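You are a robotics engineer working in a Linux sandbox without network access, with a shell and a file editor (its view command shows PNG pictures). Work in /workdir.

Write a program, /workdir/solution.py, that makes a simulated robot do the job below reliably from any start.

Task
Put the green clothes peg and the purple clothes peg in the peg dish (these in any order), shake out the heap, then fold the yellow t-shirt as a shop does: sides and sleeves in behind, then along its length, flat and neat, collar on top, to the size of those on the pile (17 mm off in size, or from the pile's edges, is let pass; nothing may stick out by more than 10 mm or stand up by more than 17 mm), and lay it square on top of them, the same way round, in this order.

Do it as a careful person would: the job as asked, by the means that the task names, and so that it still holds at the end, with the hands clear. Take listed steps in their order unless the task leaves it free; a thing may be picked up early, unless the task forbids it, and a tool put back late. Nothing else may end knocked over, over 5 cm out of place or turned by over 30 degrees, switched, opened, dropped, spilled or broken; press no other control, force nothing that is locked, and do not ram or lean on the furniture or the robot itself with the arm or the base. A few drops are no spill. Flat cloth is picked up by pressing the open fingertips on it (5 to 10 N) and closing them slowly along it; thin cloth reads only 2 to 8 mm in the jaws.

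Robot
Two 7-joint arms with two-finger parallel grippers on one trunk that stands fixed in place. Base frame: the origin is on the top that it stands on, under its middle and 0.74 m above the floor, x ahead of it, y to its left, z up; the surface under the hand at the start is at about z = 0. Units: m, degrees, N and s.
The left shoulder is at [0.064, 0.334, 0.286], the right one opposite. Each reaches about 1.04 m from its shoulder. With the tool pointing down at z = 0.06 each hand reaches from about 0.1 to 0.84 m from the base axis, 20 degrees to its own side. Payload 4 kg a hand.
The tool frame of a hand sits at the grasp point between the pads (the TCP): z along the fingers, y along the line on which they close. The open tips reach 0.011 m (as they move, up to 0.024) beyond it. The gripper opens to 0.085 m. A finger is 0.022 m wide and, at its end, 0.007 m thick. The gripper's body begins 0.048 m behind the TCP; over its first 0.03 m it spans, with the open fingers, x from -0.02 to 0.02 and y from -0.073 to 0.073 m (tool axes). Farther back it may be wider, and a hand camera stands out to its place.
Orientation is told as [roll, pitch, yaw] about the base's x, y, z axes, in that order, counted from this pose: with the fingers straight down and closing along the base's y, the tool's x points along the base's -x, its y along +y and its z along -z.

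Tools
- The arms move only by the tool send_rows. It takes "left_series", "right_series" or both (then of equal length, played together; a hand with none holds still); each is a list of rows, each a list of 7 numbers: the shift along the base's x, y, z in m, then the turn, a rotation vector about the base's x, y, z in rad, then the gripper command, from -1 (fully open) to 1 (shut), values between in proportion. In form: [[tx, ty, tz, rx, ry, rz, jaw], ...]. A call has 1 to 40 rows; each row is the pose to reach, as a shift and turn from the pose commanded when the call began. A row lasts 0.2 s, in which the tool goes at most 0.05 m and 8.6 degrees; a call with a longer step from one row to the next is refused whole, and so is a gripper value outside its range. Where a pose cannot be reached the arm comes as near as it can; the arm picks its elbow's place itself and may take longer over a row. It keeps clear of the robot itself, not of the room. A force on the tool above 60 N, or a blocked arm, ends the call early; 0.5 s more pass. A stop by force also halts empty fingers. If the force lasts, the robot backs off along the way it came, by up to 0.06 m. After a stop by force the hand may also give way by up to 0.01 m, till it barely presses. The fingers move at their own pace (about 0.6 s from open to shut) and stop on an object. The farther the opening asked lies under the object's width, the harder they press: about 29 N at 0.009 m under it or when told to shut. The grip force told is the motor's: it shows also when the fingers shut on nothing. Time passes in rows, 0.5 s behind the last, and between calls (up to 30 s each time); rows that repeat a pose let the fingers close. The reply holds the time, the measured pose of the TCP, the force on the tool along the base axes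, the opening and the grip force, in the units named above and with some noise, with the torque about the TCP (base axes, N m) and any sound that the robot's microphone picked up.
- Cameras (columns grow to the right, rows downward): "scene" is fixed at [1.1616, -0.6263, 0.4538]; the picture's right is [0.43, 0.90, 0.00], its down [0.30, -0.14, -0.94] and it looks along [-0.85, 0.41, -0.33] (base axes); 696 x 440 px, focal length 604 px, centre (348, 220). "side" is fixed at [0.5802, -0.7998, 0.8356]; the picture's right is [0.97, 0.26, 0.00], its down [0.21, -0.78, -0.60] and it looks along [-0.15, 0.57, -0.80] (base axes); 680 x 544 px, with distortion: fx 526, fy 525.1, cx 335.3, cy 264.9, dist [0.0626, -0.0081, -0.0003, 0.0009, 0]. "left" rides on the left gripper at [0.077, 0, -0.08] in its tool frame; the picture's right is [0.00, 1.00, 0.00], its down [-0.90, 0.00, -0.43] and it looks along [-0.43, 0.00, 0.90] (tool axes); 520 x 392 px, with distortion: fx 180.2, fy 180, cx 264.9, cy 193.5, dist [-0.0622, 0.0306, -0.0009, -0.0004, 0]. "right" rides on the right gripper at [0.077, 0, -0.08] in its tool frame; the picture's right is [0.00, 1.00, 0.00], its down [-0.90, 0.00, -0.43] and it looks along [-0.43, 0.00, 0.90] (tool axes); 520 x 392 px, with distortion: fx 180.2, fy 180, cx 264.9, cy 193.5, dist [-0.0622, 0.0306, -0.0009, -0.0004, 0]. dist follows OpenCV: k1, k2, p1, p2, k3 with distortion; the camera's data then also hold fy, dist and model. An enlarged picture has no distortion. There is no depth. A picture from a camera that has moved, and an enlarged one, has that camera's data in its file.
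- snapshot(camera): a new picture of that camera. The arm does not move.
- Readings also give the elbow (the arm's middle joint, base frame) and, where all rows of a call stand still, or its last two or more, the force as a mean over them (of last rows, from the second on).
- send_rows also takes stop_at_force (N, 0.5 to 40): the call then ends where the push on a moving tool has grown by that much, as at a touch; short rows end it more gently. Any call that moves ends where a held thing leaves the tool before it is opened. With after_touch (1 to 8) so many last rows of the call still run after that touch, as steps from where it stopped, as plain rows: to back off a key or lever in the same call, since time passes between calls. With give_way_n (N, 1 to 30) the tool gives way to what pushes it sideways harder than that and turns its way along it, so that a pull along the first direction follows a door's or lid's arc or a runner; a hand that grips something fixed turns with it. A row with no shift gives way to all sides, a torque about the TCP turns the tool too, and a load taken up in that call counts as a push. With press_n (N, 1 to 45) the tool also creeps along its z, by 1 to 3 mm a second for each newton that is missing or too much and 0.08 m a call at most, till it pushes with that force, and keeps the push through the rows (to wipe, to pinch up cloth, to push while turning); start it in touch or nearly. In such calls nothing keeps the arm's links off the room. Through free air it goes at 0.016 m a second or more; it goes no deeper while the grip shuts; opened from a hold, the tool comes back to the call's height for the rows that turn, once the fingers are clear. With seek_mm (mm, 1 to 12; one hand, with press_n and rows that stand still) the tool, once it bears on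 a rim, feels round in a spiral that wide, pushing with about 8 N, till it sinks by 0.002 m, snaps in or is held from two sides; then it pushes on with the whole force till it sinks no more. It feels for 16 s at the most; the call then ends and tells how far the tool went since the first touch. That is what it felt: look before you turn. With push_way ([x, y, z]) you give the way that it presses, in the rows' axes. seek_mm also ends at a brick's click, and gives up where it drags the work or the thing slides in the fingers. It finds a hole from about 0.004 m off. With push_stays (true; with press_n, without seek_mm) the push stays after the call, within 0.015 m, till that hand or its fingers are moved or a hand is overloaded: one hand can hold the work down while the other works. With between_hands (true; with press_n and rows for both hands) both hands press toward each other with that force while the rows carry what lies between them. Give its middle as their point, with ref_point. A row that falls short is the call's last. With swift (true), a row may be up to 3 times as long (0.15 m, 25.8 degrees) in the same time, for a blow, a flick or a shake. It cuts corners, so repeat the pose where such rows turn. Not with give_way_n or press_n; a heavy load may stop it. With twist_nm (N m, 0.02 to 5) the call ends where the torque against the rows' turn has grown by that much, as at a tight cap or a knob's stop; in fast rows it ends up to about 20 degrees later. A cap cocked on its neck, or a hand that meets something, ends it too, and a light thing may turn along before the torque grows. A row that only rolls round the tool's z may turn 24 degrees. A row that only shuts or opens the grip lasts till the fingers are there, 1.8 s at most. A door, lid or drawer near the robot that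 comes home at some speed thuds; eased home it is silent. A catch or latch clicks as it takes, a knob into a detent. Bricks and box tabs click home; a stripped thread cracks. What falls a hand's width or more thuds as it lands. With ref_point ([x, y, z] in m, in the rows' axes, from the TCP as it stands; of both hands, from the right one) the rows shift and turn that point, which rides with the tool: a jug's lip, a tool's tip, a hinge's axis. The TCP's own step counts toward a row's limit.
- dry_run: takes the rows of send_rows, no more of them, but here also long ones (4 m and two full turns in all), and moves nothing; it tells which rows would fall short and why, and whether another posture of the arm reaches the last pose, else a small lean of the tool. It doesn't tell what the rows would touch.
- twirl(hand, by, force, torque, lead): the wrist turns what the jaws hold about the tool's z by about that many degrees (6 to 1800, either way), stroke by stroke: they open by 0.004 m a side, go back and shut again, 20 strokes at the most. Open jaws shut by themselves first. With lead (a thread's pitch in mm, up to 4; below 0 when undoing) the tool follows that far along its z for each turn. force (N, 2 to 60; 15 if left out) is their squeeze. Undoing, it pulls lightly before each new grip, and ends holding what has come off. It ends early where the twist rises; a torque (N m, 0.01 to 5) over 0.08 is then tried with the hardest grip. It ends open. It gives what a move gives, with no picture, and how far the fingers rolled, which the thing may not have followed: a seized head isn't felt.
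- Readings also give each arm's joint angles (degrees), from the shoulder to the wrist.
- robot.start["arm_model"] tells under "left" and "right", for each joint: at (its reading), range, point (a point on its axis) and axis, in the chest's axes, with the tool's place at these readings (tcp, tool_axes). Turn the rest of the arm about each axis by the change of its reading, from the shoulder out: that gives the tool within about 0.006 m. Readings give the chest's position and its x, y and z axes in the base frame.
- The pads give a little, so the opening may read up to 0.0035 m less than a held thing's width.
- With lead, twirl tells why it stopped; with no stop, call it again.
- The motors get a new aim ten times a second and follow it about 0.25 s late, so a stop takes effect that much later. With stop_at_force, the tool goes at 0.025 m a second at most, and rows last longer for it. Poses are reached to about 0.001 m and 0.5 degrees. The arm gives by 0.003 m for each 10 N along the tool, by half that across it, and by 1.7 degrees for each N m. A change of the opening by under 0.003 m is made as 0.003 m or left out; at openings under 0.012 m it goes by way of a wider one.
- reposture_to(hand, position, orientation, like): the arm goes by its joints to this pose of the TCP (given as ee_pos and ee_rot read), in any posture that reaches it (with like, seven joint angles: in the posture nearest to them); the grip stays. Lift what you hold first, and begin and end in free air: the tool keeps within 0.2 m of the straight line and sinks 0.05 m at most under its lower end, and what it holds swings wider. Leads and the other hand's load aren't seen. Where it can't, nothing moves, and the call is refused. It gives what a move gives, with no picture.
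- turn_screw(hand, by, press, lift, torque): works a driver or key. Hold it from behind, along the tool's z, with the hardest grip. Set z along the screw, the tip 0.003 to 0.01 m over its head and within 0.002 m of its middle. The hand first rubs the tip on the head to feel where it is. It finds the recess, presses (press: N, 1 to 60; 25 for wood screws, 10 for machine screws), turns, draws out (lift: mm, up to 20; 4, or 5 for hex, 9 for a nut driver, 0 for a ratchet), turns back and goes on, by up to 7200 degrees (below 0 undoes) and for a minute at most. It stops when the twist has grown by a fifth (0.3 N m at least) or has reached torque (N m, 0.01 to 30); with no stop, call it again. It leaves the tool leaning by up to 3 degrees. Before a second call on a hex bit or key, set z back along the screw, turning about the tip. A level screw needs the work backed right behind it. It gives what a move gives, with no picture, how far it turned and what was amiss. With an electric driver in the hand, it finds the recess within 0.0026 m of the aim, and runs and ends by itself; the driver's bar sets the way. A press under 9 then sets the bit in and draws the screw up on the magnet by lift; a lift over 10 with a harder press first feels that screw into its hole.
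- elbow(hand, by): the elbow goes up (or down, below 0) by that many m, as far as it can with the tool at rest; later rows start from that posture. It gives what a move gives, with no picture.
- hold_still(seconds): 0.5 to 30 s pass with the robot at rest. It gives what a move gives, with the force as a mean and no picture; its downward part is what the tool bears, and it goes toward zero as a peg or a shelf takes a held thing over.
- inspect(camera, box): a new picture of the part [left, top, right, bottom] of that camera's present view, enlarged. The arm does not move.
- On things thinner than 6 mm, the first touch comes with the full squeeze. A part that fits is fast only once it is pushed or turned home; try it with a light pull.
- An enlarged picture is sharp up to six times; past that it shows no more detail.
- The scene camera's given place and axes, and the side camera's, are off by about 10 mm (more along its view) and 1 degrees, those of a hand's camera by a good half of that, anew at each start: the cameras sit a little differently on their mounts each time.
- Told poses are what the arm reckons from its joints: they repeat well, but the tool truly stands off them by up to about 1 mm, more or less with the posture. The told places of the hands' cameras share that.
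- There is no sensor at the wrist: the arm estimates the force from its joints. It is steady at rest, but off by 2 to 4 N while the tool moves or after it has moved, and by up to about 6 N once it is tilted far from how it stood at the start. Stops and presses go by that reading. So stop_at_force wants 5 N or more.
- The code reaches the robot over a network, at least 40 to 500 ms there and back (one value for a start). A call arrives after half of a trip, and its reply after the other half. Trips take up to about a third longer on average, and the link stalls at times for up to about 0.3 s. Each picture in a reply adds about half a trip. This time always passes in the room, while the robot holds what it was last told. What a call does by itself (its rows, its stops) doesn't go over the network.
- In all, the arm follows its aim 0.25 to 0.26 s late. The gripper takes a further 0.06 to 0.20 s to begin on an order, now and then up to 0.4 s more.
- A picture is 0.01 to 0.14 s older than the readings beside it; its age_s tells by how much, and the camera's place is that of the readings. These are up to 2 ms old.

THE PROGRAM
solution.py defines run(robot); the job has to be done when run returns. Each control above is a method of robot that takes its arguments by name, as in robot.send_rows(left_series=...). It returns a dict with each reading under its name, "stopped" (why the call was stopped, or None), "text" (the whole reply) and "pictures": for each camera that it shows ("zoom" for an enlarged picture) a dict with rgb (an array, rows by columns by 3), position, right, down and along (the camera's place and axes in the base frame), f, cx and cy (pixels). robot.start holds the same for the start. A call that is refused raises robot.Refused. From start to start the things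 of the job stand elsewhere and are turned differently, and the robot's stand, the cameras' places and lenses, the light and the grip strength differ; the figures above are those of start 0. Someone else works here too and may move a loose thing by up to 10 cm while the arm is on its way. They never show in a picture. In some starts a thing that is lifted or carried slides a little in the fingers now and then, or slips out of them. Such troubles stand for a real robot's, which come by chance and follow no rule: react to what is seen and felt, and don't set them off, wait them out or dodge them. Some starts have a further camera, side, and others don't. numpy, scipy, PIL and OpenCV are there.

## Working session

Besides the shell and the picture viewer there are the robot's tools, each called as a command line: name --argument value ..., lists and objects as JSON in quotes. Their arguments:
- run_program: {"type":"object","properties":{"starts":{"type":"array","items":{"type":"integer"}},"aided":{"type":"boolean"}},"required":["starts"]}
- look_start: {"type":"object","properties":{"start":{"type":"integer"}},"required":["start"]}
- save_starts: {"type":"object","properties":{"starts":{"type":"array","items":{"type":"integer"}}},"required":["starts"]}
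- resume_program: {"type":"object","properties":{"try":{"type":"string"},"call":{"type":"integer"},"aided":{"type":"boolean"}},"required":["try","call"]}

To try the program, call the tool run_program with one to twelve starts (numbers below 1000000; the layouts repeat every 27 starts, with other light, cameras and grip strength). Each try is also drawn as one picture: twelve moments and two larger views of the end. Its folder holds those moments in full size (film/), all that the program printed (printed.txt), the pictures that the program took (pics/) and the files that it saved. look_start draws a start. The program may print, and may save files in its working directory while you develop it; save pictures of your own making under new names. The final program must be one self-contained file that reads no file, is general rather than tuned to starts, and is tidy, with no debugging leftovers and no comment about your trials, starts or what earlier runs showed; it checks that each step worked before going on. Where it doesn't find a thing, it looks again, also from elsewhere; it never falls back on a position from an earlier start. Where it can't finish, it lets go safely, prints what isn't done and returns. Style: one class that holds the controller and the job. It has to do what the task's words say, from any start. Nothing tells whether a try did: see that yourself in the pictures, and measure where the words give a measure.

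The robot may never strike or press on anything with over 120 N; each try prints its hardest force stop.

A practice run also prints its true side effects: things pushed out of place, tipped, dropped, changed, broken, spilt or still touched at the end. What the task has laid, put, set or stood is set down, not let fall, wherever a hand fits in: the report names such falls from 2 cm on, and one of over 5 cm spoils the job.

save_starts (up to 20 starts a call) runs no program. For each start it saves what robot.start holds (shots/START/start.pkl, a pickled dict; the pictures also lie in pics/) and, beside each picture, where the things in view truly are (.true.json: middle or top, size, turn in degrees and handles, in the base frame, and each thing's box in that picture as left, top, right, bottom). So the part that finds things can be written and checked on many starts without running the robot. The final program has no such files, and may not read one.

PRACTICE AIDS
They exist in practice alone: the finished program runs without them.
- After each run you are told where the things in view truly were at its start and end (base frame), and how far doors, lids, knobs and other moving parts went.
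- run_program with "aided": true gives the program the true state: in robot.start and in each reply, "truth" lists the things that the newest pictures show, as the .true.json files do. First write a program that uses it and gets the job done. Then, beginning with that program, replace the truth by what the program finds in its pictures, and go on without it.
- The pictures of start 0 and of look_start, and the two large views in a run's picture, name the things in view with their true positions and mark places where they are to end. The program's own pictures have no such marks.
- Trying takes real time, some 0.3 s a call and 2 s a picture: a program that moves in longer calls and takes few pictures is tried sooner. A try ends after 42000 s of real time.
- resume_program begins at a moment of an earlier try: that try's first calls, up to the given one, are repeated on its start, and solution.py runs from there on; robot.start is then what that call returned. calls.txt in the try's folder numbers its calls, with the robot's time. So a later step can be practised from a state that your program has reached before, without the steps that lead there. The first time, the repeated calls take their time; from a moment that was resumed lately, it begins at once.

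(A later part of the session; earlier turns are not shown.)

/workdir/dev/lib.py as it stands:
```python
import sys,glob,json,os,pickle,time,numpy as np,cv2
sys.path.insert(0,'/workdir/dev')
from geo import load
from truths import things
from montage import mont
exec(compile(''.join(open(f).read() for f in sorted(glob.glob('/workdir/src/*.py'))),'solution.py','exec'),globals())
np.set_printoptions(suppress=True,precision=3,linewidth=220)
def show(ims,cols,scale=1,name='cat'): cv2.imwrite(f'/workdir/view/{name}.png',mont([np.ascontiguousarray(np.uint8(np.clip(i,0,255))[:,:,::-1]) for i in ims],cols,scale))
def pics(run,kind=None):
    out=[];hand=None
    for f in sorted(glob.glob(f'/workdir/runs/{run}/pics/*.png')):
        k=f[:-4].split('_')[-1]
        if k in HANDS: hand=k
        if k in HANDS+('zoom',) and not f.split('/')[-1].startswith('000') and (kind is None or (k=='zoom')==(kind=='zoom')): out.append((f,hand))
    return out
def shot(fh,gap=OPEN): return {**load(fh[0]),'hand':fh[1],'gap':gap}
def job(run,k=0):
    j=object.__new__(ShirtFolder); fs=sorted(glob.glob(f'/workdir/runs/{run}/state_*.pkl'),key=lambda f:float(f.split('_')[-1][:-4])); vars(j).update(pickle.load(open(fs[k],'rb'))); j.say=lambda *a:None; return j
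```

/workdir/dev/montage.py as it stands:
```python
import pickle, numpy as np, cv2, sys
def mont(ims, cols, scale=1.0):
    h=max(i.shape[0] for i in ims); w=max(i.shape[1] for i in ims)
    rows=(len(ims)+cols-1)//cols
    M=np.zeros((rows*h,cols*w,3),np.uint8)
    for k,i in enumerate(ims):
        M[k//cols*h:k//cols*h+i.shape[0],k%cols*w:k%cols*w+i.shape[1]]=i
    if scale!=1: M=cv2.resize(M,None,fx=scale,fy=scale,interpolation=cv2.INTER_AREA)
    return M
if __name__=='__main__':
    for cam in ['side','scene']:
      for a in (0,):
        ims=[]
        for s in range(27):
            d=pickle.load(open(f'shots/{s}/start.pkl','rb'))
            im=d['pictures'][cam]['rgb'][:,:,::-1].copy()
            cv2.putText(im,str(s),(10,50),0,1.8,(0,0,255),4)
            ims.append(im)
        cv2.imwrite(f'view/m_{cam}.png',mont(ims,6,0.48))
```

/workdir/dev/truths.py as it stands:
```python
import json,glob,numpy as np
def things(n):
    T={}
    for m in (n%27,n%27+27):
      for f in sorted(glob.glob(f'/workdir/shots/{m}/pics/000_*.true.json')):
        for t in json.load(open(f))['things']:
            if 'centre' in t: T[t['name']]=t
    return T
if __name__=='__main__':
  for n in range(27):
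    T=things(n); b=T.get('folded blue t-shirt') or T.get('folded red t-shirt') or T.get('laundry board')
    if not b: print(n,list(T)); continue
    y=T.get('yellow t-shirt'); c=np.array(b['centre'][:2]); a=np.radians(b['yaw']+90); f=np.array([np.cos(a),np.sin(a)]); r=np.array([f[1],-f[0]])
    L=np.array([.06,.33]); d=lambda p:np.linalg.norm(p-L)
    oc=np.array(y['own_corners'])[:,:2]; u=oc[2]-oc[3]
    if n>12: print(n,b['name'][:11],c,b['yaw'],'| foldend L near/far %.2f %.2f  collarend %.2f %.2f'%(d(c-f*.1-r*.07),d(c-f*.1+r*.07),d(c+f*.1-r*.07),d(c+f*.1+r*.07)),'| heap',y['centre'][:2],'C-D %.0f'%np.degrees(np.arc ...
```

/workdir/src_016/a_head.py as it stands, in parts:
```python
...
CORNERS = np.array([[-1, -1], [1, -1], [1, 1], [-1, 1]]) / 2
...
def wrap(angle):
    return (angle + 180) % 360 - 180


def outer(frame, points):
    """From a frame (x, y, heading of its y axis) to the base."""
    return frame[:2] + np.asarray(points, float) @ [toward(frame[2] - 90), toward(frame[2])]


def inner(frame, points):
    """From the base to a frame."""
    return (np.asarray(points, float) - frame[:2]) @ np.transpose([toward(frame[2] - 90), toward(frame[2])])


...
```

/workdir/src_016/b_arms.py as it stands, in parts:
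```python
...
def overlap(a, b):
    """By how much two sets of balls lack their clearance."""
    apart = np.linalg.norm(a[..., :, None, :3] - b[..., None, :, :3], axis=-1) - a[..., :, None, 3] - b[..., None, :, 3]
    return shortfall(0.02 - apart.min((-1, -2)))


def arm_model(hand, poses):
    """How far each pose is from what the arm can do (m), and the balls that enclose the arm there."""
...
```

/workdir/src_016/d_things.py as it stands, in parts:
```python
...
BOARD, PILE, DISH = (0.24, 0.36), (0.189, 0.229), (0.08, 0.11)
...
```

```bash
cd /workdir; grep -E 't=(25[0-9]|26[01]|47[0-9])\.' runs/016_start190/log.txt | sed 's/  */ /g' | cut -c1-260; python3 - <<'E'
import sys; sys.path.insert(0,'dev')
from lib import *
j=job('016_start190',3); print(j.board,j.pile,j.places, outer(j.board,CORNERS*BOARD))
print(things(1).get('laundry board'))
ps=pics('016_start190','zoom'); print(len(ps), [p[0][-16:] for p in ps])
E
cat dev/core.py | grep -n -B3 -A12 dry_run | head -60; grep dry_run runs/007_start10/calls.txt | head -3 | cut -c1-300
```

```text
[2283s t=253.6] go 12 l [0.4, 0.3, 0.34, -0.101, 0.3, 180.2, 0.085] F[-1.4, -2.0, -2.0] g0.0852 J[3, 4, -2, 94, 0, 81, -5] r [0.366, 0.002, 0.08, 0.0, 0.0, 233.79, 0.038] F[0.0, 0.4, 0.8] g0.038 J[34, 35, -20, 101, 16, 46, -8]
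[2306s t=254.7] edge right 41 2.0
[2325s t=256.0] pinch 2 r [0.366, 0.002, 0.03, 0.0, 0.0, 233.79, 0.038] F[0.7, 1.2, 0.2] g0.038 J[35, 40, -17, 103, 18, 38, -10]
[2365s t=258.0] pinch 4 r [0.366, 0.002, 0.0, 0.0, 0.0, 233.79, 0.038] F[1.2, -7.9, 21.5] g0.0396 J[37, 42, -15, 104, 20, 35, -12]
[2407s t=259.6] pinch 5 r [0.35, 0.014, 0.0, 0.0, 0.0, 233.79, 0.0] F[9.0, -6.3, 19.2] g0.0 J[39, 42, -15, 104, 20, 35, -13] SHORT [[0.3603, 0.0126, 0.0358]] ['left_joint angles: [3.1, 4.2, -2.1, 94.1, 0.4, 81.8, -5.4]', 'right_joint angles: [39.0, 42.2, -15.6
[2444s t=261.0] pinch 4 r [0.366, 0.002, 0.06, 0.0, 0.0, 233.79, 0.038] F[-0.1, -0.1, -0.7] g0.038 J[34, 38, -19, 104, 17, 40, -9] SHORT [[0.3557, 0.0038, 0.0701]] ['left_joint angles: [3.1, 4.2, -2.1, 94.1, 0.4, 81.8, -5.4]', 'right_joint angles: [34.6, 38.5,
[5264s t=470.2] go 12 l [0.4, 0.3, 0.34, 0.1, 0.1, 180.1, 0.085] F[1.2, -0.4, -0.6] g0.0852 J[-3, 4, -8, 93, 0, 81, -5] r [0.361, -0.004, 0.08, 0.0, 0.0, 220.815, 0.038] F[-1.3, -0.2, 1.6] g0.0384 J[34, 34, -18, 103, 15, 45, -19]
[5268s t=471.4] edge right 35 5.656854249492381
[5280s t=472.6] pinch 2 r [0.361, -0.004, 0.03, 0.0, 0.0, 220.815, 0.038] F[-2.3, 4.0, 8.6] g0.038 J[36, 39, -16, 104, 17, 38, -22]
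[5338s t=474.5] pinch 4 r [0.361, -0.004, 0.0, 0.0, 0.0, 220.815, 0.038] F[-5.7, -1.3, 31.5] g0.0416 J[37, 41, -14, 106, 18, 34, -23]
[5402s t=476.3] pinch 5 r [0.349, 0.01, 0.0, 0.0, 0.0, 220.815, 0.0] F[4.4, -10.1, 31.4] g0.0032 J[39, 41, -14, 105, 17, 35, -24] SHORT [[0.3564, 0.0081, 0.0392]] ['left_joint angles: [-3.1, 4.4, -8.7, 93.9, 0.8, 81.7, -5.8]', 'right_joint angles: [39.6, 41.2,
[5476s t=478.3] fetch 7 r [0.285, 0.119, 0.005, 0.0, 0.0, 220.815, 0.0] F[-1.9, -4.2, 26.6] g0.0028 J[54, 46, -14, 93, 15, 40, -35]
[ 0.497 -0.208 91.091] [ 0.497 -0.147 91.755] {'yellow': array([0.221, 0.133]), 'blue': array([ 0.497, -0.149]), 'green': array([ 0.554, -0.343]), 'purple': array([ 0.553, -0.31 ])} [[ 0.381 -0.39 ]
 [ 0.621 -0.386]
 [ 0.614 -0.026]
 [ 0.374 -0.03 ]]
{'name': 'laundry board', 'centre': [0.495, -0.195, 0.006], 'size': [0.24, 0.36, 0.012], 'yaw': 0.0, 'tilt': 0, 'foot_top_z': [0.0, 0.012], 'box': [98, 312, 352, 457]}
32 ['ics/037_zoom.png', 'ics/041_zoom.png', 'ics/046_zoom.png', 'ics/051_zoom.png', 'ics/056_zoom.png', 'ics/078_zoom.png', 'ics/100_zoom.png', 'ics/105_zoom.png', 'ics/106_zoom.png', 'ics/107_zoom.png', 'ics/125_zoom.png', 'ics/126_zoom.png', 'ics/139_zoom.png', 'ics/140_zoom.png', 'ics/141_zoom.png', 'ics/156_zoom.png', 'ics/157_zoom.png', 'ics/158_zoom.png', 'ics/175_zoom.png', 'ics/176_zoom.png', 'ics/177_zoom.png', 'ics/193_zoom.png', 'ics/194_zoom.png', 'ics/205_zoom.png', 'ics/206_zoom.png', 'ics/207_zoom.png', 'ics/221_zoom.png', 'ics/222_zoom.png', 'ics/223_zoom.png', 'ics/240_zoom.png', 'ics/241_zoom.png', 'ics/242_zoom.png']
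122-        return True
123-    def reachable(s, path):
124-        dense = between([{h: s.at[h] for h in path[0]}] + path, 0.15, 40)[1:]
125:        text = s.robot.dry_run(**s.rows(dense[:40]))['text']; s.say('dry', text[:300])
126-        return 'short' not in text
127-    def truth(s, name='yellow t-shirt'):
128-        for x in s.seen.get('truth') or []:
129-            if x['name'] == name and 'centre' in x: return x
130-    def snap(s, c):
131-        s.seen = s.robot.snapshot(camera=c); return s.seen['pictures'][c]
132-    def zoom(s, c, box):
133-        s.seen = s.robot.inspect(camera=c, box=[int(b) for b in box]); return s.seen['pictures']['zoom']
134-    def zoom_on(s, c, point, size):
135-        pic = s.robot.start['pictures'].get(c) or s.fixed.get(c) or s.fixed.setdefault(c, s.snap(c))
136-        d = np.array(point) - pic['position']; z = d @ pic['along']; u, v = pic['cx'] + pic['f'] * (d @ pic['right']) / z, pic['cy'] + pic['f'] * (d @ pic['down']) / z
137-        w = pic['f'] * size / z / 2; H, W = pic['rgb'].shape[:2]
4 32.3 s dry_run
```

```bash
cd /workdir; python3 - <<'E'
import sys; sys.path.insert(0,'dev')
from lib import *
fr=lambda t:np.array([*t['centre'][:2],t['yaw']+90])
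for n in range(27):
    T=things(n); b=T.get('laundry board'); p=T.get('folded blue t-shirt')
    if b and p: print(n, inner(fr(b),fr(p)[:2])*1000, round(p['yaw']-b['yaw'],1), [k for k in T if 'folded' in k], end='\n')
print()
for r in sorted(glob.glob('runs/01[3-6]_*')):
    n=int(r.split('start')[1]); T=things(n%27); b=T.get('laundry board'); p=T.get('folded blue t-shirt')
    try: j=job(r[5:],0); k=job(r[5:],-1)
    except Exception as e: continue
    if b and p: print(r, 'board err',inner(fr(b),j.board[:2])*1000, round(wrap(j.board[2]-fr(b)[2]),1),'| last',inner(fr(b),k.board[:2])*1000, 'pile err', inner(fr(p),j.pile[:2])*1000, round(wrap(j.pile[2]-fr(p)[2]),1), inner(fr(p),k.pile[:2])*1000, round(wrap(k.pile[2]-fr(p)[2]),1))
E
```

```text
0 [ 2.488 50.743] 0.0 ['folded blue t-shirt', 'folded red t-shirt']
1 [ 2. 51.] 1.0 ['folded blue t-shirt', 'folded red t-shirt']
2 [ 2.239 52.297] 0.0 ['folded blue t-shirt', 'folded red t-shirt']
3 [ 2.594 51.8  ] 0.0 ['folded blue t-shirt', 'folded red t-shirt']
4 [ 2.634 51.673] 1.0 ['folded blue t-shirt', 'folded red t-shirt']
6 [ 1.907 51.975] 1.0 ['folded blue t-shirt', 'folded red t-shirt']
7 [ 1.532 51.329] 1.0 ['folded blue t-shirt', 'folded red t-shirt']
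8 [ 2.718 51.794] 0.0 ['folded blue t-shirt', 'folded red t-shirt']
9 [ 1.907 51.975] 1.0 ['folded blue t-shirt', 'folded red t-shirt']
10 [ 1.907 51.975] 1.0 ['folded blue t-shirt', 'folded red t-shirt']
11 [ 1.532 51.329] 1.0 ['folded blue t-shirt', 'folded red t-shirt']
12 [ 2.183 52.108] 1.0 ['folded blue t-shirt', 'folded red t-shirt']
14 [ 2.377 51.17 ] 0.0 ['folded blue t-shirt', 'folded red t-shirt']
15 [ 2.463 51.029] 1.0 ['folded blue t-shirt']
17 [ 1.723 51.981] 1.0 ['folded blue t-shirt', 'folded red t-shirt']
18 [ 2.092 52.044] 1.0 ['folded blue t-shirt', 'folded red t-shirt']
19 [ 3.12  51.529] 0.0 ['folded blue t-shirt', 'folded red t-shirt']
20 [ 1.789 51.979] 1.0 ['folded blue t-shirt', 'folded red t-shirt']
21 [ 2.146 51.2  ] 1.0 ['folded blue t-shirt', 'folded red t-shirt']
22 [ 2.183 52.108] 1.0 ['folded blue t-shirt', 'folded red t-shirt']
23 [ 2. 51.] 0.0 ['folded blue t-shirt', 'folded red t-shirt']
24 [ 1.22  51.648] 1.0 ['folded blue t-shirt', 'folded red t-shirt']
25 [ 3.525 51.503] 0.0 ['folded blue t-shirt', 'folded red t-shirt']
26 [ 2.239 51.371] 1.0 ['folded blue t-shirt', 'folded red t-shirt']

runs/013_start123 board err [  2.615 -15.566] 1.4 | last [  4.16  -12.826] pile err [-1.242 -2.894] 0.7 [-0.882 -2.424] 0.8
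runs/013_start157 board err [ 4.152 -9.906] 2.0 | last [  4.473 -10.727] pile err [-0.389 -0.577] 1.0 [-0.001 -0.922] 0.9
runs/013_start166 board err [  3.856 -12.037] 1.4 | last [  3.856 -12.037] pile err [ 0.19  -2.662] 0.8 [ 0.19  -2.662] 0.8
runs/013_start34 board err [  2.971 -13.677] 1.8 | last [ 0.499 -3.878] pile err [-0.121 -3.76 ] 1.1 [-3.257  5.089] 1.4
runs/013_start54 board err [  0.538 -15.477] 0.5 | last [  1.338 -14.363] pile err [-2.148 -3.154] 1.1 [-1.568 -3.17 ] 1.1
runs/013_start98 board err [  1.447 -13.219] 0.9 | last [  2.012 -12.981] pile err [-0.684 -3.345] 0.9 [-0.694 -3.933] 0.7
runs/014_start103 board err [  3.384 -10.21 ] 2.0 | last [  3.559 -10.57 ] pile err [-0.854 -0.82 ] 1.2 [-0.598 -0.694] 1.0
runs/014_start135 board err [  4.399 -13.211] 1.3 | last [-16.88   -2.747] pile err [ 0.041 -1.883] 1.2 [-17.504   7.32 ] 0.4
runs/014_start179 board err [  2.031 -13.038] 1.4 | last [  1.311 -12.667] pile err [-0.42  -2.861] 0.7 [-0.    -2.405] 0.7
runs/014_start42 board err [  1.309 -15.548] 1.5 | last [  2.991 -12.515] pile err [-2.386 -3.178] 0.8 [-1.963 -2.813] 0.8
runs/015_start120 board err [  4.74  -10.201] 2.0 | last [  5.337 -10.36 ] pile err [0.894 0.545] 0.8 [1.169 0.3  ] 0.7
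runs/015_start163 board err [  3.388 -12.316] 1.6 | last [  3.388 -12.316] pile err [-0.071 -0.868] 0.8 [-0.071 -0.868] 0.8
runs/015_start196 board err [  3.763 -14.205] 2.0 | last [  3.763 -14.205] pile err [-0.16  -3.986] 1.0 [-0.16  -3.986] 1.0
runs/015_start63 board err [  0.166 -11.934] 0.7 | last [  0.166 -11.934] pile err [-1.439 -1.949] 0.4 [-1.439 -1.949] 0.4
runs/015_start85 board err [  4.795 -10.574] 1.4 | last [  4.998 -10.912] pile err [ 0.858 -1.12 ] 1.1 [ 0.946 -0.361] 1.0
runs/016_start144 board err [  2.326 -10.796] 1.2 | last [  3.146 -11.176] pile err [-0.27  -0.675] 0.7 [ 0.703 -0.748] 0.7
runs/016_start190 board err [  2.171 -12.944] 1.1 | last [  2.171 -12.944] pile err [-0.353 -2.719] 0.8 [-0.353 -2.719] 0.8
runs/016_start223 board err [  4.515 -13.462] 1.6 | last [  5.326 -13.584] pile err [ 1.392 -3.427] 1.0 [ 1.466 -3.321] 1.2
runs/016_start27 board err [  3.061 -13.866] 0.6 | last [  3.532 -12.68 ] pile err [ 0.367 -2.306] 1.1 [ 0.424 -2.219] 1.1
runs/016_start31 board err [  1.974 -12.969] 1.0 | last [  2.294 -12.663] pile err [-1.222 -2.797] 0.8 [-1.313 -2.15 ] 0.9
runs/016_start48 board err [  3.873 -12.021] 1.3 | last [  2.532 -13.339] pile err [ 0.399 -2.362] 0.8 [ 0.819 -3.054] 0.4
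```

```bash
cd /workdir; cat src/c_vision.py; grep -h -i "dry" runs/007_start10/printed.txt runs/008_start37/printed.txt runs/00[78]*/log.txt 2>/dev/null | cut -c1-500 | head
```

```text
# ---------------------------------------------------------------- pictures


def camera_of(picture, fix):
    """Place and axes of a camera, put right by a shift and a turn in its own axes."""
    axes = np.array([picture['right'], picture['down'], picture['along']], float)
    return picture['position'] + fix[:3] @ axes, Rotation.from_rotvec(fix[3:]).as_matrix() @ axes


def raster(centre, half, cell):
    """The base's x and y at each cell of a square map."""
    steps = np.arange(-half, half, cell)
    return np.stack(np.meshgrid(centre[0] + steps, centre[1] + steps), -1)


def top_view(picture, fix, cells, z):
    """What a picture shows at the cells of a map at height z, and where it shows anything."""
    place, axes = camera_of(picture, fix)
    rays = (np.dstack([cells, np.full(cells.shape[:2], z)]) - place) @ axes.T
    x, y = (rays[..., k] / np.maximum(rays[..., 2], 1e-3) for k in (0, 1))
    fingers = (y > 0.11 + 0.8 * picture['gap']) & (np.abs(x) < 0.28 + 7 * picture['gap'])
    seen = (np.abs(x) < 1.5) & (y > -1.2) & (y < 0.33) & ~fingers
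    x, y = x * seen, y * seen
    if picture.get('dist') is not None:
        k1, k2, p1, p2, k3 = picture['dist']
        r = x * x + y * y
        x, y = x * k + 2 * p1 * x * y + p2 * (r + 2 * x * x), y * k + p1 * (r + 2 * y * y) + 2 * p2 * x * y
    u, v = picture['cx'] - 0.5 + picture['f'] * x, picture['cy'] - 0.5 + picture.get('fy', picture['f']) * y
    rows, columns = picture['rgb'].shape[:2]
    seen &= (u > 1) & (v > 1) & (u < columns - 2) & (v < rows - 2)
    colour = cv2.remap(np.float32(picture['rgb']), np.float32(u), np.float32(v), cv2.INTER_LINEAR)
    return colour * seen[..., None], seen


def blur(image, sigma):
    return cv2.GaussianBlur(np.float32(image), (0, 0), sigma)


def disc(radius):
    return cv2.getStructuringElement(cv2.MORPH_ELLIPSE, (2 * radius + 1,) * 2)


def opened(mask, radius):
    return cv2.morphologyEx(np.uint8(mask), cv2.MORPH_OPEN, disc(radius)) > 0


def closed(mask, radius):
    return cv2.morphologyEx(np.uint8(mask), cv2.MORPH_CLOSE, disc(radius)) > 0


def largest(mask):
    labels, count = ndimage.label(mask)
    return labels == 1 + np.bincount(labels.ravel())[1:].argmax() if count else mask


def grain(colour, seen):
    """The fine texture of a top view, of equal contrast everywhere."""
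    grey = np.log(colour.mean(2) + 8)
    fine = blur(grey, 0.8) - blur(grey, 3)
    return np.float32(fine / np.sqrt(blur(fine ** 2, 8) + 1e-4) * (cv2.erode(np.uint8(seen), disc(5)) > 0))


def grain_matches(a, b, half=12, reach=14):
    """Cells (column, row) of two grain maps that show the same spot."""
    found, edge = [], half + reach
    for row, column in itertools.product(range(edge, len(a) - edge, 2 * half), repeat=2):
        patch = a[row - half:row + half, column - half:column + half]
        if not patch.all() or not b[row, column]:
            continue
        score = cv2.matchTemplate(b[row - edge:row + edge, column - edge:column + edge], patch, cv2.TM_CCORR_NORMED)
        j, i = np.unravel_index(score.argmax(), score.shape)
        if score[j, i] > 0.55 and min(i, j) > 0 and max(i, j) < 2 * reach and np.sort(score, None)[-25] < 0.5 * score[j, i]:
            peak = [(v[0] - v[2]) / (2 * (v[0] - 2 * v[1] + v[2])) for v in (score[j, i - 1:i + 2], score[j - 1:j + 2, i])]
            found.append([column, row, column + i - reach + peak[0], row + j - reach + peak[1]])
    return np.reshape(found, (-1, 2, 2))


def calibrate(shots, cell=0.002):
    """The fixes of the hands' cameras under which all their pictures of the counter agree."""
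    cells, fixes = raster((0.35, 0), 0.6, cell), np.zeros((2, 6))
    for _ in range(2):
        grains = [grain(*top_view(picture, fixes[HANDS.index(hand)], cells, 0)) for hand, picture in shots]
        sights = []
        for pair in itertools.combinations(range(len(shots)), 2):
            spots = cells[0, 0] + (grain_matches(grains[pair[0]], grains[pair[1]]) - 0.5) * cell
            for side, (hand, picture) in enumerate(shots[k] for k in pair):
                place, axes = camera_of(picture, fixes[HANDS.index(hand)])
                sights.append((HANDS.index(hand), picture, (np.c_[spots[:, side], np.zeros(len(spots))] - place) @ axes.T))

        def misfit(values):
            hits = []
            for k, picture, rays in sights:
                place, axes = camera_of(picture, values.reshape(2, 6)[k])
                rays = rays @ axes
                hits.append(place[:2] - rays[:, :2] * place[2] / rays[:, 2:])
            return np.r_[(np.vstack(hits[::2]) - np.vstack(hits[1::2])).ravel(), values * 0.05]

        fit = least_squares(misfit, fixes.ravel(), loss='cauchy', f_scale=0.001)
        fixes = fit.x.reshape(2, 6)
    errors = np.abs(fit.fun[:-12])
    return dict(zip(HANDS, fixes)), int((errors < 0.002).sum() // 2), np.median(errors) if len(errors) else 1.0


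def find_counter(views, cells):
    """Frame and size of the rectangle in which the top views agree, and the cells where it is bare."""
    grains = [grain(colour, seen) for colour, seen in views]
    agree = np.max([blur(a * b, 6) for a, b in itertools.combinations(grains, 2)], 0)
    bare = largest(opened(agree > 0.45, 10))
    frame, size = tight_box(cells[bare])
    return frame, size - 0.02, bare


def tinted(colour, name):
    """Where a top view, balanced so that the counter is grey, has this colour."""
    r, g, b = np.moveaxis(blur(colour, 0.7) + 0.02, 2, 0)
    yellow = (b < g * np.clip(0.22 + 0.37 * g, 0.55, 0.8)) & (g > r * (0.45 + 0.5 * b / g)) & (g < 1.12 * r) & (g > 0.22)
    return {'yellow': yellow,
            'blue': (r < 0.62 * b) & (g > 1.25 * r) & (b > 1.1 * g) & (b > 0.2),
            'green': (r < 0.7 * g) & (b < 0.8 * g) & (g > 0.25),
            'purple': (g < 0.68 * b) & (r > 1.2 * g) & (r < 0.95 * b) & (b > 0.25),
            'red': (g < 0.5 * r) & (b < 0.55 * r) & (r > 0.3),
            'brown': (b < 0.66 * r) & (g < 0.88 * r) & (b < g) & ~yellow}[name]


def straighten(frame, points, band):
    """Frame and size of a four-sided patch: its y axis midway between the long sides, its origin in the middle."""
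    for _ in range(3):
        x, y = inner(frame, points).T
        levels = np.linspace(*(y.min() + np.ptp(y) * np.array(band)), 12)
        sides = np.array([np.percentile(x[np.abs(y - level) < 0.005], (0.5, 99.5)) for level in levels])
        slope, middle = np.polyfit(levels, sides.mean(1), 1)
        frame = moved(frame, middle, (y.min() + y.max()) / 2, -np.degrees(np.arctan(slope)))
    return frame, np.array([np.median(np.diff(sides)), np.ptp(y)])


def find_pile(points):
    """Frame (y toward the collar, whose tips stand out from that end) and size of the pile's top."""
    frame, size = straighten(tight_box(points)[0], points, (0.15, 0.8))
    y = inner(frame, points)[:, 1]
    if (y > size[1] / 2 - 0.012).sum() > (y < 0.012 - size[1] / 2).sum():
        frame = moved(frame, turn=180)
    frame = straighten(frame, points, (0.12, 0.82))[0]
    return frame, np.ptp(inner(frame, points), axis=0)


def find_dish(colour, seen, cells, guess=None):
    """Frame of the rim that is whiter than its surroundings, and how clearly: about a quarter for each side."""
    white = blur(np.log(colour.min(2) + 0.05), 0.7)
    weight = np.float32(seen & ~ndimage.binary_dilation(tinted(colour, 'green') | tinted(colour, 'purple'), iterations=2))
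    spread = np.linspace(-0.36, 0.36, 24)[:, None]
    sides = [(normal * DISH / 2 + spread * normal[::-1] * DISH, normal) for normal in np.array([[1, 0], [-1, 0], [0, 1], [0, -1]])]
    bands = np.array([[edge + normal * out for out in (-0.002, 0.003, -0.01)] for edge, normal in sides])

    def clearness(frames):
        axes = np.stack([toward(frames[:, 2] - 90).T, toward(frames[:, 2]).T], 1)
        spots = np.float32((frames[:, None, :2] + bands.reshape(-1, 2) @ axes - cells[0, 0]) * 1000)
        value, known = (cv2.remap(image, spots, None, cv2.INTER_LINEAR).reshape(-1, *bands.shape[:3]) for image in (white, weight))
        known = known[:, :, 0] * known[:, :, 1]
        outside, inside = (((value[:, :, 0] - value[:, :, k]) * known).sum(-1) / (known.sum(-1) + 1) for k in (1, 2))
        rough = (np.abs(np.diff(value[:, :, 0])) * known[..., 1:] * known[..., :-1]).mean(-1)
        return (np.minimum(outside - rough, 0.2) * 5 + 0.03 * outside + 0.2 * np.minimum(inside, 0.1)).mean(1)

    if guess is None:
        pale = cv2.erode(np.where(weight > 0, white, 9).astype('f4'), disc(12)) > np.percentile(white[seen], 90) - 1.3
        places = np.vstack([cells[0, 0], cells[::3, ::3][(pale & seen)[::3, ::3]]])
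        tries = np.vstack([np.c_[places, np.full(len(places), angle)] for angle in range(0, 180, 5)])
        scores = np.concatenate([clearness(part) for part in np.array_split(tries, len(tries) // 5000 + 1)])
        guess = tries[np.argsort(-scores)[:20], None]
    tries = guess + np.array([*itertools.product(*[np.arange(-3, 4) / 1000] * 2, range(-3, 4))])
    scores = clearness(tries.reshape(-1, 3))
    return tries.reshape(-1, 3)[scores.argmax()], scores.max()


def find_peg(colour, cells, name, allowed):
    """Frame (y along it) and points of the peg of this colour, or None."""
    labels, count = ndimage.label(closed(opened(tinted(colour, name) & allowed, 1), 3))
    for label in 1 + np.argsort(-np.bincount(labels.ravel())[1:]):
        points = cells[labels == label]
        frame, size = tight_box(points)
        if 0.05 < size[1] < 0.095 and 0.007 < size[0] < 0.035:
            frame[2] = heading(np.linalg.eigh(np.cov(points.T))[1][:, 1])
            return moved(frame, np.mean(np.percentile(inner(frame, points)[:, 0], (5, 95)))), points
    return None

{'stopped': None, 'text': "left hand would fall short: row 2 (row 2: the arm would meet the robot's body; short by 0.01 m and 0.0 degrees; no clear posture reaches the last pose from here; it does with the tool turned by [0.0, 15.0, 0.0] degrees about the base axes)", 'left hand would fall short': "row 2 (row 2: the arm would meet the robot's body; short by 0.01 m and 0.0 degrees; no clear posture reaches the last pose from here; it does with the tool turned by [0.0, 15.0, 0.0] degrees about the
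{'stopped': None, 'text': "left hand would fall short: row 2 (row 2: the arm would meet the robot's body; short by 0.01 m and 0.0 degrees; no clear posture reaches the last pose from here; it does with the tool turned by [0.0, 15.0, 0.0] degrees about the base axes)", 'left hand would fall short': "row 2 (row 2: the arm would meet the robot's body; short by 0.01 m and 0.0 degrees; no clear posture reaches the last pose from here; it does with the tool turned by [0.0, 15.0, 0.0] degrees about the
```

```bash
cd /workdir; cat > dev/lacks.py <<'E'
"""model lack at the end poses of calls against what the arm did"""
from lib import *
import re
rows=[]
for r in sorted(glob.glob('runs/01[3-9]_*')+glob.glob('runs/02*_*')):
    if not os.path.exists(r+'/log.txt'): continue
    for l in open(r+'/log.txt'):
        m=re.findall(r' ([lr]) \[([^\]]*)\] F',l)
        if not m: continue
        P={('left' if h=='l' else 'right'):np.array(eval(p)) for h,p in m}
        A={h:arm_model(h,p[None]) for h,p in P.items()}
        o=overlap(A['left'][1],A['right'][1])[0] if len(A)>1 else 0
        bad='out of reach' in l or 'blocked' in l
        rows.append((max(max(a[0][0] for a in A.values()),o),bad,r[5:],l.split()[1],l.split()[2],{h:round(a[0][0]*1e3) for h,a in A.items()},round(o*1e3),{h:p[:5].tolist() for h,p in P.items() if A[h][0][0]>.006}))
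print(len(rows))
for x in sorted(rows,key=lambda x:-x[0]):
    if x[0]>.007 or x[1]: print('%3.0f'%(x[0]*1e3),'BAD' if x[1] else 'ok ',*x[2:])
E
python3 dev/lacks.py | cut -c1-220; W=260 dev/lg 016_start31 016_start48 | grep -v SHORT | head -70
```

```text
2608
135 BAD 016_start31 t=277.2] release {'left': 14, 'right': 135} 0 {'left': [0.313, 0.34, 0.004, 0.0, 0.0], 'right': [-0.002, -0.006, 0.008, -16.942, 16.999]}
135 BAD 016_start31 t=278.1] move {'left': 14, 'right': 135} 0 {'left': [0.313, 0.34, 0.004, 0.0, 0.0], 'right': [-0.002, -0.006, 0.008, -16.942, 16.999]}
 64 ok  016_start190 t=215.0] move {'left': 64, 'right': 0} 0 {'left': [0.047, 0.292, 0.014, 17.656, 33.59]}
 61 ok  016_start190 t=368.6] release {'left': 61, 'right': 0} 0 {'left': [0.103, 0.241, 0.01, 25.112, 25.795]}
 52 ok  016_start190 t=212.6] move {'left': 52, 'right': 0} 0 {'left': [0.047, 0.292, 0.181, 17.656, 33.59]}
 42 BAD 016_start190 t=209.3] release {'left': 42, 'right': 0} 0 {'left': [0.047, 0.292, 0.199, 17.656, 33.59]}
 30 BAD 016_start31 t=278.9] release {'left': 0, 'right': 30} 0 {'right': [0.022, 0.017, 0.084, -62.9, -32.185]}
 23 BAD 016_start190 t=205.5] draw_out {'left': 23, 'right': 0} 0 {'left': [0.082, 0.276, 0.194, -32.837, 26.686]}
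 23 ok  015_start140 t=188.1] pinch {'left': 0, 'right': 23} 0 {'right': [0.237, 0.419, 0.002, -4.122, 7.417]}
 22 ok  013_start34 t=344.0] pinch {'left': 1, 'right': 22} 1 {'right': [0.177, 0.045, 0.009, -3.617, 30.38]}
 21 BAD 014_start179 t=224.2] release {'left': 0, 'right': 21} 1 {'right': [0.159, 0.369, 0.008, 0.539, 23.994]}
 21 BAD 014_start179 t=225.2] move {'left': 0, 'right': 21} 1 {'right': [0.159, 0.369, 0.008, 0.539, 23.994]}
 21 ok  016_start31 t=424.3] go {'left': 0, 'right': 0} 21 {}
 21 BAD 016_start190 t=361.5] draw_out {'left': 21, 'right': 0} 0 {'left': [0.084, 0.274, 0.194, -29.425, 28.755]}
 21 ok  016_start31 t=418.6] release {'left': 0, 'right': 0} 21 {}
 17 ok  016_start190 t=217.1] release {'left': 17, 'right': 0} 0 {'left': [0.047, 0.292, 0.084, -11.261, 72.368]}
 16 ok  016_start48 t=469.9] release {'left': 3, 'right': 16} 1 {'right': [0.345, -0.225, 0.06, 11.837, 1.969]}
 15 ok  013_start157 t=387.8] pinch {'left': 0, 'right': 15} 0 {'right': [0.608, 0.176, 0.006, -11.933, 20.823]}
 15 ok  015_start85 t=382.7] pinch {'left': 1, 'right': 15} 0 {'right': [0.093, 0.214, 0.002, 6.669, 0.72]}
 15 ok  016_start48 t=249.8] release {'left': 15, 'right': 0} 1 {'left': [0.126, 0.312, 0.011, -11.218, 40.474]}
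 15 ok  013_start34 t=345.7] pinch {'left': 1, 'right': 15} 1 {'right': [0.192, 0.05, 0.007, -3.617, 30.38]}
 13 ok  014_start121 t=177.4] pinch {'left': 0, 'right': 13} 0 {'right': [0.601, 0.152, 0.002, 0.0, 0.0]}
 11 ok  013_start123 t=209.9] pinch {'left': 11, 'right': 0} 0 {'left': [0.617, -0.215, 0.008, -12.795, -33.65]}
 11 ok  014_start42 t=211.7] pinch {'left': 11, 'right': 0} 0 {'left': [0.616, -0.214, 0.008, -12.985, -33.576]}
 10 ok  016_start144 t=354.0] release {'left': 10, 'right': 6} 6 {'left': [0.16, 0.153, 0.008, -7.337, 4.262]}
 10 ok  014_start135 t=278.3] pinch {'left': 10, 'right': 0} 0 {'left': [0.676, -0.059, 0.061, 5.028, 3.274]}
  9 ok  013_start54 t=402.2] pinch {'left': 0, 'right': 9} 1 {'right': [0.641, 0.083, 0.003, -4.357, 4.125]}
  9 BAD 016_start48 t=253.6] go {'left': 9, 'right': 0} 1 {'left': [0.129, 0.304, 0.14, -11.813, 40.415]}
  9 ok  013_start98 t=322.5] pinch {'left': 0, 'right': 9} 0 {'right': [0.142, 0.252, 0.006, -20.261, -12.864]}
  9 ok  015_start120 t=358.3] pinch {'left': 0, 'right': 9} 0 {'right': [0.141, 0.294, 0.006, -23.657, -7.234]}
  9 ok  015_start85 t=254.7] release {'left': 0, 'right': 9} 0 {'right': [0.046, -0.159, 0.01, 21.602, -12.056]}
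  9 ok  015_start163 t=327.1] pinch {'left': 0, 'right': 9} 0 {'right': [0.676, 0.26, 0.069, 32.075, 3.899]}
  8 ok  016_start223 t=428.3] release {'left': 0, 'right': 5} 8 {}
  8 ok  014_start103 t=340.3] pinch {'left': 0, 'right': 8} 0 {'right': [0.595, 0.169, 0.005, -9.666, 15.184]}
  8 ok  015_start163 t=193.9] pinch {'left': 0, 'right': 8} 0 {'right': [0.624, 0.27, 0.006, -5.702, 35.546]}
  8 ok  015_start85 t=297.2] release {'left': 0, 'right': 8} 0 {'right': [0.03, 0.188, 0.005, -5.334, -2.747]}
  7 ok  016_start190 t=184.7] pinch {'left': 0, 'right': 7} 0 {'right': [0.625, 0.269, 0.006, -5.539, 35.571]}
  7 ok  013_start34 t=259.0] release {'left': 5, 'right': 7} 0 {'right': [0.17, -0.03, 0.005, -1.674, 5.762]}
  7 ok  014_start135 t=356.0] pinch {'left': 0, 'right': 7} 1 {'right': [0.647, 0.021, 0.004, -4.745, -3.673]}
  7 BAD 013_start166 t=406.8] pinch {'left': 0, 'right': 7} 0 {'right': [0.072, 0.012, 0.064, -10.491, -21.585]}
  7 ok  016_start144 t=344.3] pinch {'left': 0, 'right': 7} 1 {'right': [0.646, 0.131, 0.005, -9.049, 22.43]}
  6 BAD 013_start166 t=425.2] pinch {'left': 1, 'right': 6} 0 {'right': [0.074, 0.011, 0.064, -9.748, -21.931]}
  6 BAD 013_start166 t=463.1] pinch {'left': 1, 'right': 6} 0 {}
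  5 BAD 013_start166 t=443.8] pinch {'left': 1, 'right': 5} 0 {}
  5 BAD 013_start166 t=273.3] release {'left': 0, 'right': 5} 0 {}
  4 BAD 013_start166 t=424.4] pinch {'left': 0, 'right': 4} 0 {}
  4 BAD 013_start166 t=406.0] pinch {'left': 0, 'right': 4} 0 {}
  3 BAD 013_start166 t=462.3] pinch {'left': 0, 'right': 3} 0 {}
  2 BAD 013_start166 t=442.9] pinch {'left': 0, 'right': 2} 0 {}
  2 BAD 016_start31 t=274.0] draw_out {'left': 0, 'right': 2} 0 {}
  2 BAD 016_start31 t=274.9] move {'left': 0, 'right': 2} 0 {}
  2 BAD 016_start31 t=275.8] move {'left': 0, 'right': 2} 0 {}
  1 BAD 016_start48 t=250.6] release {'left': 1, 'right': 0} 0 {}
  1 BAD 016_start48 t=251.4] move {'left': 1, 'right': 0} 0 {}
  0 BAD 016_start190 t=206.4] move {'left': 0, 'right': 0} 0 {}
  0 BAD 016_start190 t=207.2] move {'left': 0, 'right': 0} 0 {}
  0 BAD 016_start190 t=362.4] move {'left': 0, 'right': 0} 0 {}
  0 BAD 016_start190 t=363.2] move {'left': 0, 'right': 0} 0 {}
  0 BAD 016_start31 t=422.8] go {'left': 0, 'right': 0} 0 {}
  0 BAD 016_start48 t=252.3] go {'left': 0, 'right': 0} 0 {}
== 016_start31
[603s t=168.2] shirt [ 0.3031 0.6463 160.4681] body [0.0342 0.0891 0.1184] sleeves 0.2242375287679708 hem False up False [(2.65, 0.26, 0.209, 110, 119, 0.062), (2.82, 0.268, 0.208, 102, 138, 0.06)]
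[631s t=168.2] lay 4.002585180201783 [([ 0.2741, 0.7111, -120.9667]), ([ 0.1772, 0.5423, 59.0333])] [ 0.1087 0.2663 -45. ]
[631s t=168.2] fetch 0.49556648344348986 [ 0.1772 0.5423 59.0333] [ 0.0483 -0.1941]
[728s t=206.8] edge left 40 1.4142135623730951
[957s t=221.9] shirt [ 0.2901 0.4309 157.8345] body [0.031 0.2288 0.2683] sleeves 0.27884799586627956 hem False up False [(2.61, 0.292, 0.248, 110, 129, 0.042), (3.17, 0.372, 0.33, 91, 110, 0.036)]
[965s t=221.9] lay 2.137185254361534 [([ 0.1608, 0.6303, -78.5113]), ([ 0.2158, 0.361 , 101.4887])] [ 0.1087 0.2663 -45. ]
[1026s t=248.0] edge left 42 1.4142135623730951
[1028s t=248.0] edge right 40 1.0
[1541s t=265.0] span 0.48
[2031s t=285.0] shirt [ 0.3589 0.0115 135.8882] body [0.003 0.1278 0.1437] sleeves 0.14367514692277913 hem False up True [(1.56, 0.31, 0.305, 107, 95, 0.025), (3.72, 0.344, 0.295, 92, 107, 0.006)]
[2071s t=285.0] lay 5.03919164387094 [([ 0.2978, 0.3278, -136.9499]), ([ 0.0194, 0.0625, 43.0501])] [ 0.1995 0.1918 -75. ]
[2071s t=285.0] fetch 0.21683631173175852 [ 0.3007 0.3306 -136.9499] [-0.0052 -0.1999]
[2877s t=332.3] edge right 59 2.23606797749979
[3151s t=346.6] shirt [ 0.0721 0.1459 346.7346] body [0.0345 0.1012 0.1091] sleeves 0.10914855946122329 hem True up True [(0.54, 0.312, 0.306, 108, 96, 0.058), (3.37, 0.344, 0.303, 104, 108, 0.016)]
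[3151s t=346.6] lay 2.857572061924274 [([ 0.4602, 0.1495, 138.6549]), ([ 0.2685, -0.0527, 137.0099])] [ 0.196 0.2427 -60. ]
[3179s t=359.4] edge left 41 1.4142135623730951
[3180s t=359.4] edge right 40 1.4142135623730951
[3376s t=370.3] span 0.29799999999999993
[3712s t=386.4] shirt [ 0.1823 0.2648 298.7455] body [0.0015 0.005 0.0088] sleeves 0.051046895369714525 hem True up False [(0.61, 0.322, 0.316, 102, 96, 0.067), (3.39, 0.292, 0.26, 96, 120, 0.002)]
[3713s t=386.4] effort 0.208625835375206 [0.]
[3713s t=386.4] side -1.0 -0.087
[3714s t=386.4] fold 0.349578246869603 [([ 0.3139, 0.3138, 208.7455]), ([ 0.4771, 0.077 , 208.7455])]
[3781s t=407.2] edge left 38 2.8284271247461903
[3784s t=407.2] edge right 39 2.23606797749979
[4180s t=435.5] follow [ 0.1829 0.2686 301.7893] [0.0038 0.01 0.0179] [[-87, -92, -94, -93, -90, -88], [159, 164, 170, 171, 231, 205]]
[4180s t=435.5] effort 1.6259648704234622 [0.0003]
[4186s t=435.5] slide 0.9153047728388807 [ 0.1829 0.2686 301.7893] [ 0.2003 0.2832 316.7893]
[4444s t=473.4] follow [ 0.2023 0.2846 315.9313] [0.0029 0.0124 0.0209] [[-85, -90, -92, -91, -89, -88], [166, 168, 173, 177, 249, 221]]
[4444s t=473.4] effort 0.33577557564380733 [0.0024]
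[4444s t=473.4] side 1.0 0.0844438415930941
[4444s t=473.4] fold 0.6244110398021471 [([ 0.1075, 0.1715, 405.9313]), ([ 0.2641, -0.106 , 405.9313])]
[4482s t=490.5] edge left 40 2.118033988749895
[4483s t=490.5] edge right 42 1.0
[4694s t=509.2] follow [ 0.2076 0.2915 314.9406] [0.0016 0.0093 0.0145] [[-81, -87, -90, -89, -88, -87], [88, 89, 87, 90, 89, 87]]
[4694s t=509.2] effort 0.007485960754365463 [0.]
[4694s t=509.2] strip -0.003666079789347951 0.435940456745155 0.22794045674515503
[4694s t=509.2] fold 0.5826413151376136 [([ 0.2761, 0.3262, 314.9406]), ([ 0.1637, 0.2322, 314.9406])]
[4721s t=520.8] edge left 38 1.4142135623730951
[4723s t=520.8] edge right 40 1.4142135623730951
[5030s t=538.2] follow [ 0.1933 0.2675 318.3981] [0.0017 0.006 0.0148] [[-99, -98, -95, -92, -92, -91], [92, 94, 95, 98, 96, 93]]
[5030s t=538.2] folded [-0.0991 0.2307] [0.098 0.4388]
[5054s t=545.6] effort 0.19323613562701422 [0.2421]
[5054s t=545.6] packet [ 0.1933 0.2675 318.3981] [0.1972 0.2081] 1.4568421304495658
[5086s t=556.4] edge left 27 7.810249675906654
[5088s t=556.4] edge right 42 3.605551275463989
[5823s t=581.6] placed [-0.0059 0.0027 0.0107 0.0004] True [[-87, -88, -90, -90, -85, -84], [94, 95, 97, 101, 99, 96]] [-0.0905 -0.127 ] [0.1012 0.1149]
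[6261s t=607.8] placed [-0.0061 0.0023 0.0127 -0.0001] True [[-86, -88, -90, -91, -86, -84], [92, 93, 97, 99, 98, 96]] [-0.0913 -0.1283] [0.0997 0.1144]
== 016_start48
[551s t=157.8] shirt [ 0.3864 0.2143 139.2083] body [0.0369 0.1158 0.2519] sleeves 0.25186058781804804 hem False up False [(2.83, 0.26, 0.209, 105, 119, 0.052), (2.91, 0.282, 0.23, 113, 100, 0.033)]
[555s t=157.8] lay 1.2593769959394823 [([ 0.3812, 0.2841, -141.926 ]), ([ 0.2317, 0.1618, 38.074 ])] [0.1407 0.2125 0. ]
[588s t=173.6] edge left 41 2.0
[589s t=173.6] edge right 40 2.0
[922s t=188.1] span 0.48
[1540s t=204.9] shirt [ 0.4155 0.2211 186.6563] body [0.0035 0.1249 0.1322] sleeves 0.13215330259063396 hem True up True [(0.44, 0.312, 0.307, 109, 95, 0.089), (2.34, 0.31, 0.275, 95, 90, 0.013)]
[1550s t=204.9] lay 6.408581935969856 [([ 0.3734, 0.3586, 186.628 ]), ([ 0.4034, 0.0801, 184.9795])] [ 0.199 0.1836 15. ]
[1872s t=230.2] edge left 42 2.0
[1875s t=230.2] edge right 40 2.0
[2091s t=240.2] span 0.29799999999999993
[2435s t=264.9] shirt [ 0.1601 0.1819 13.6298] body [0.0022 0.0064 0.015 ] sleeves 0.0149801808017693 hem True up False [(0.68, 0.296, 0.292, 115, 90, 0.128), (3.16, 0.332, 0.319, 97, 121, 0.001)]
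[2436s t=264.9] effort 0.8862570242577551 [0.9477]
[2436s t=264.9] side 1.0 0.087
[2436s t=264.9] fold 0.03863689066533386 [([ 0.2087, 0.0502, 103.6298]), ([ 0.5169, 0.0427, 103.6298])]
[2474s t=280.1] edge left 41 1.0
[2476s t=280.1] edge right 40 2.23606797749979
[2730s t=295.5] follow [ 0.1601 0.1807 13.468 ] [0.0012 0.0057 0.0142] [[-147, -155, -158, -160, -155, -141], [91, 85, 86, 89, 87, 89]]
[2730s t=295.5] effort 14.293650879138639 [12.6065]
[2739s t=295.5] slide 2.254533195721739 [ 0.1601 0.1807 13.468 ] [ 0.1087 0.0449 13.468 ]
[2970s t=324.1] follow [ 0.1104 0.0452 13.1191] [0.0017 0.0057 0.0132] [[-149, -157, -159, -162, -230, -232], [89, 87, 89, 90, 87, 89]]
[2970s t=324.1] effort 0.12825941557932596 [0.]
```

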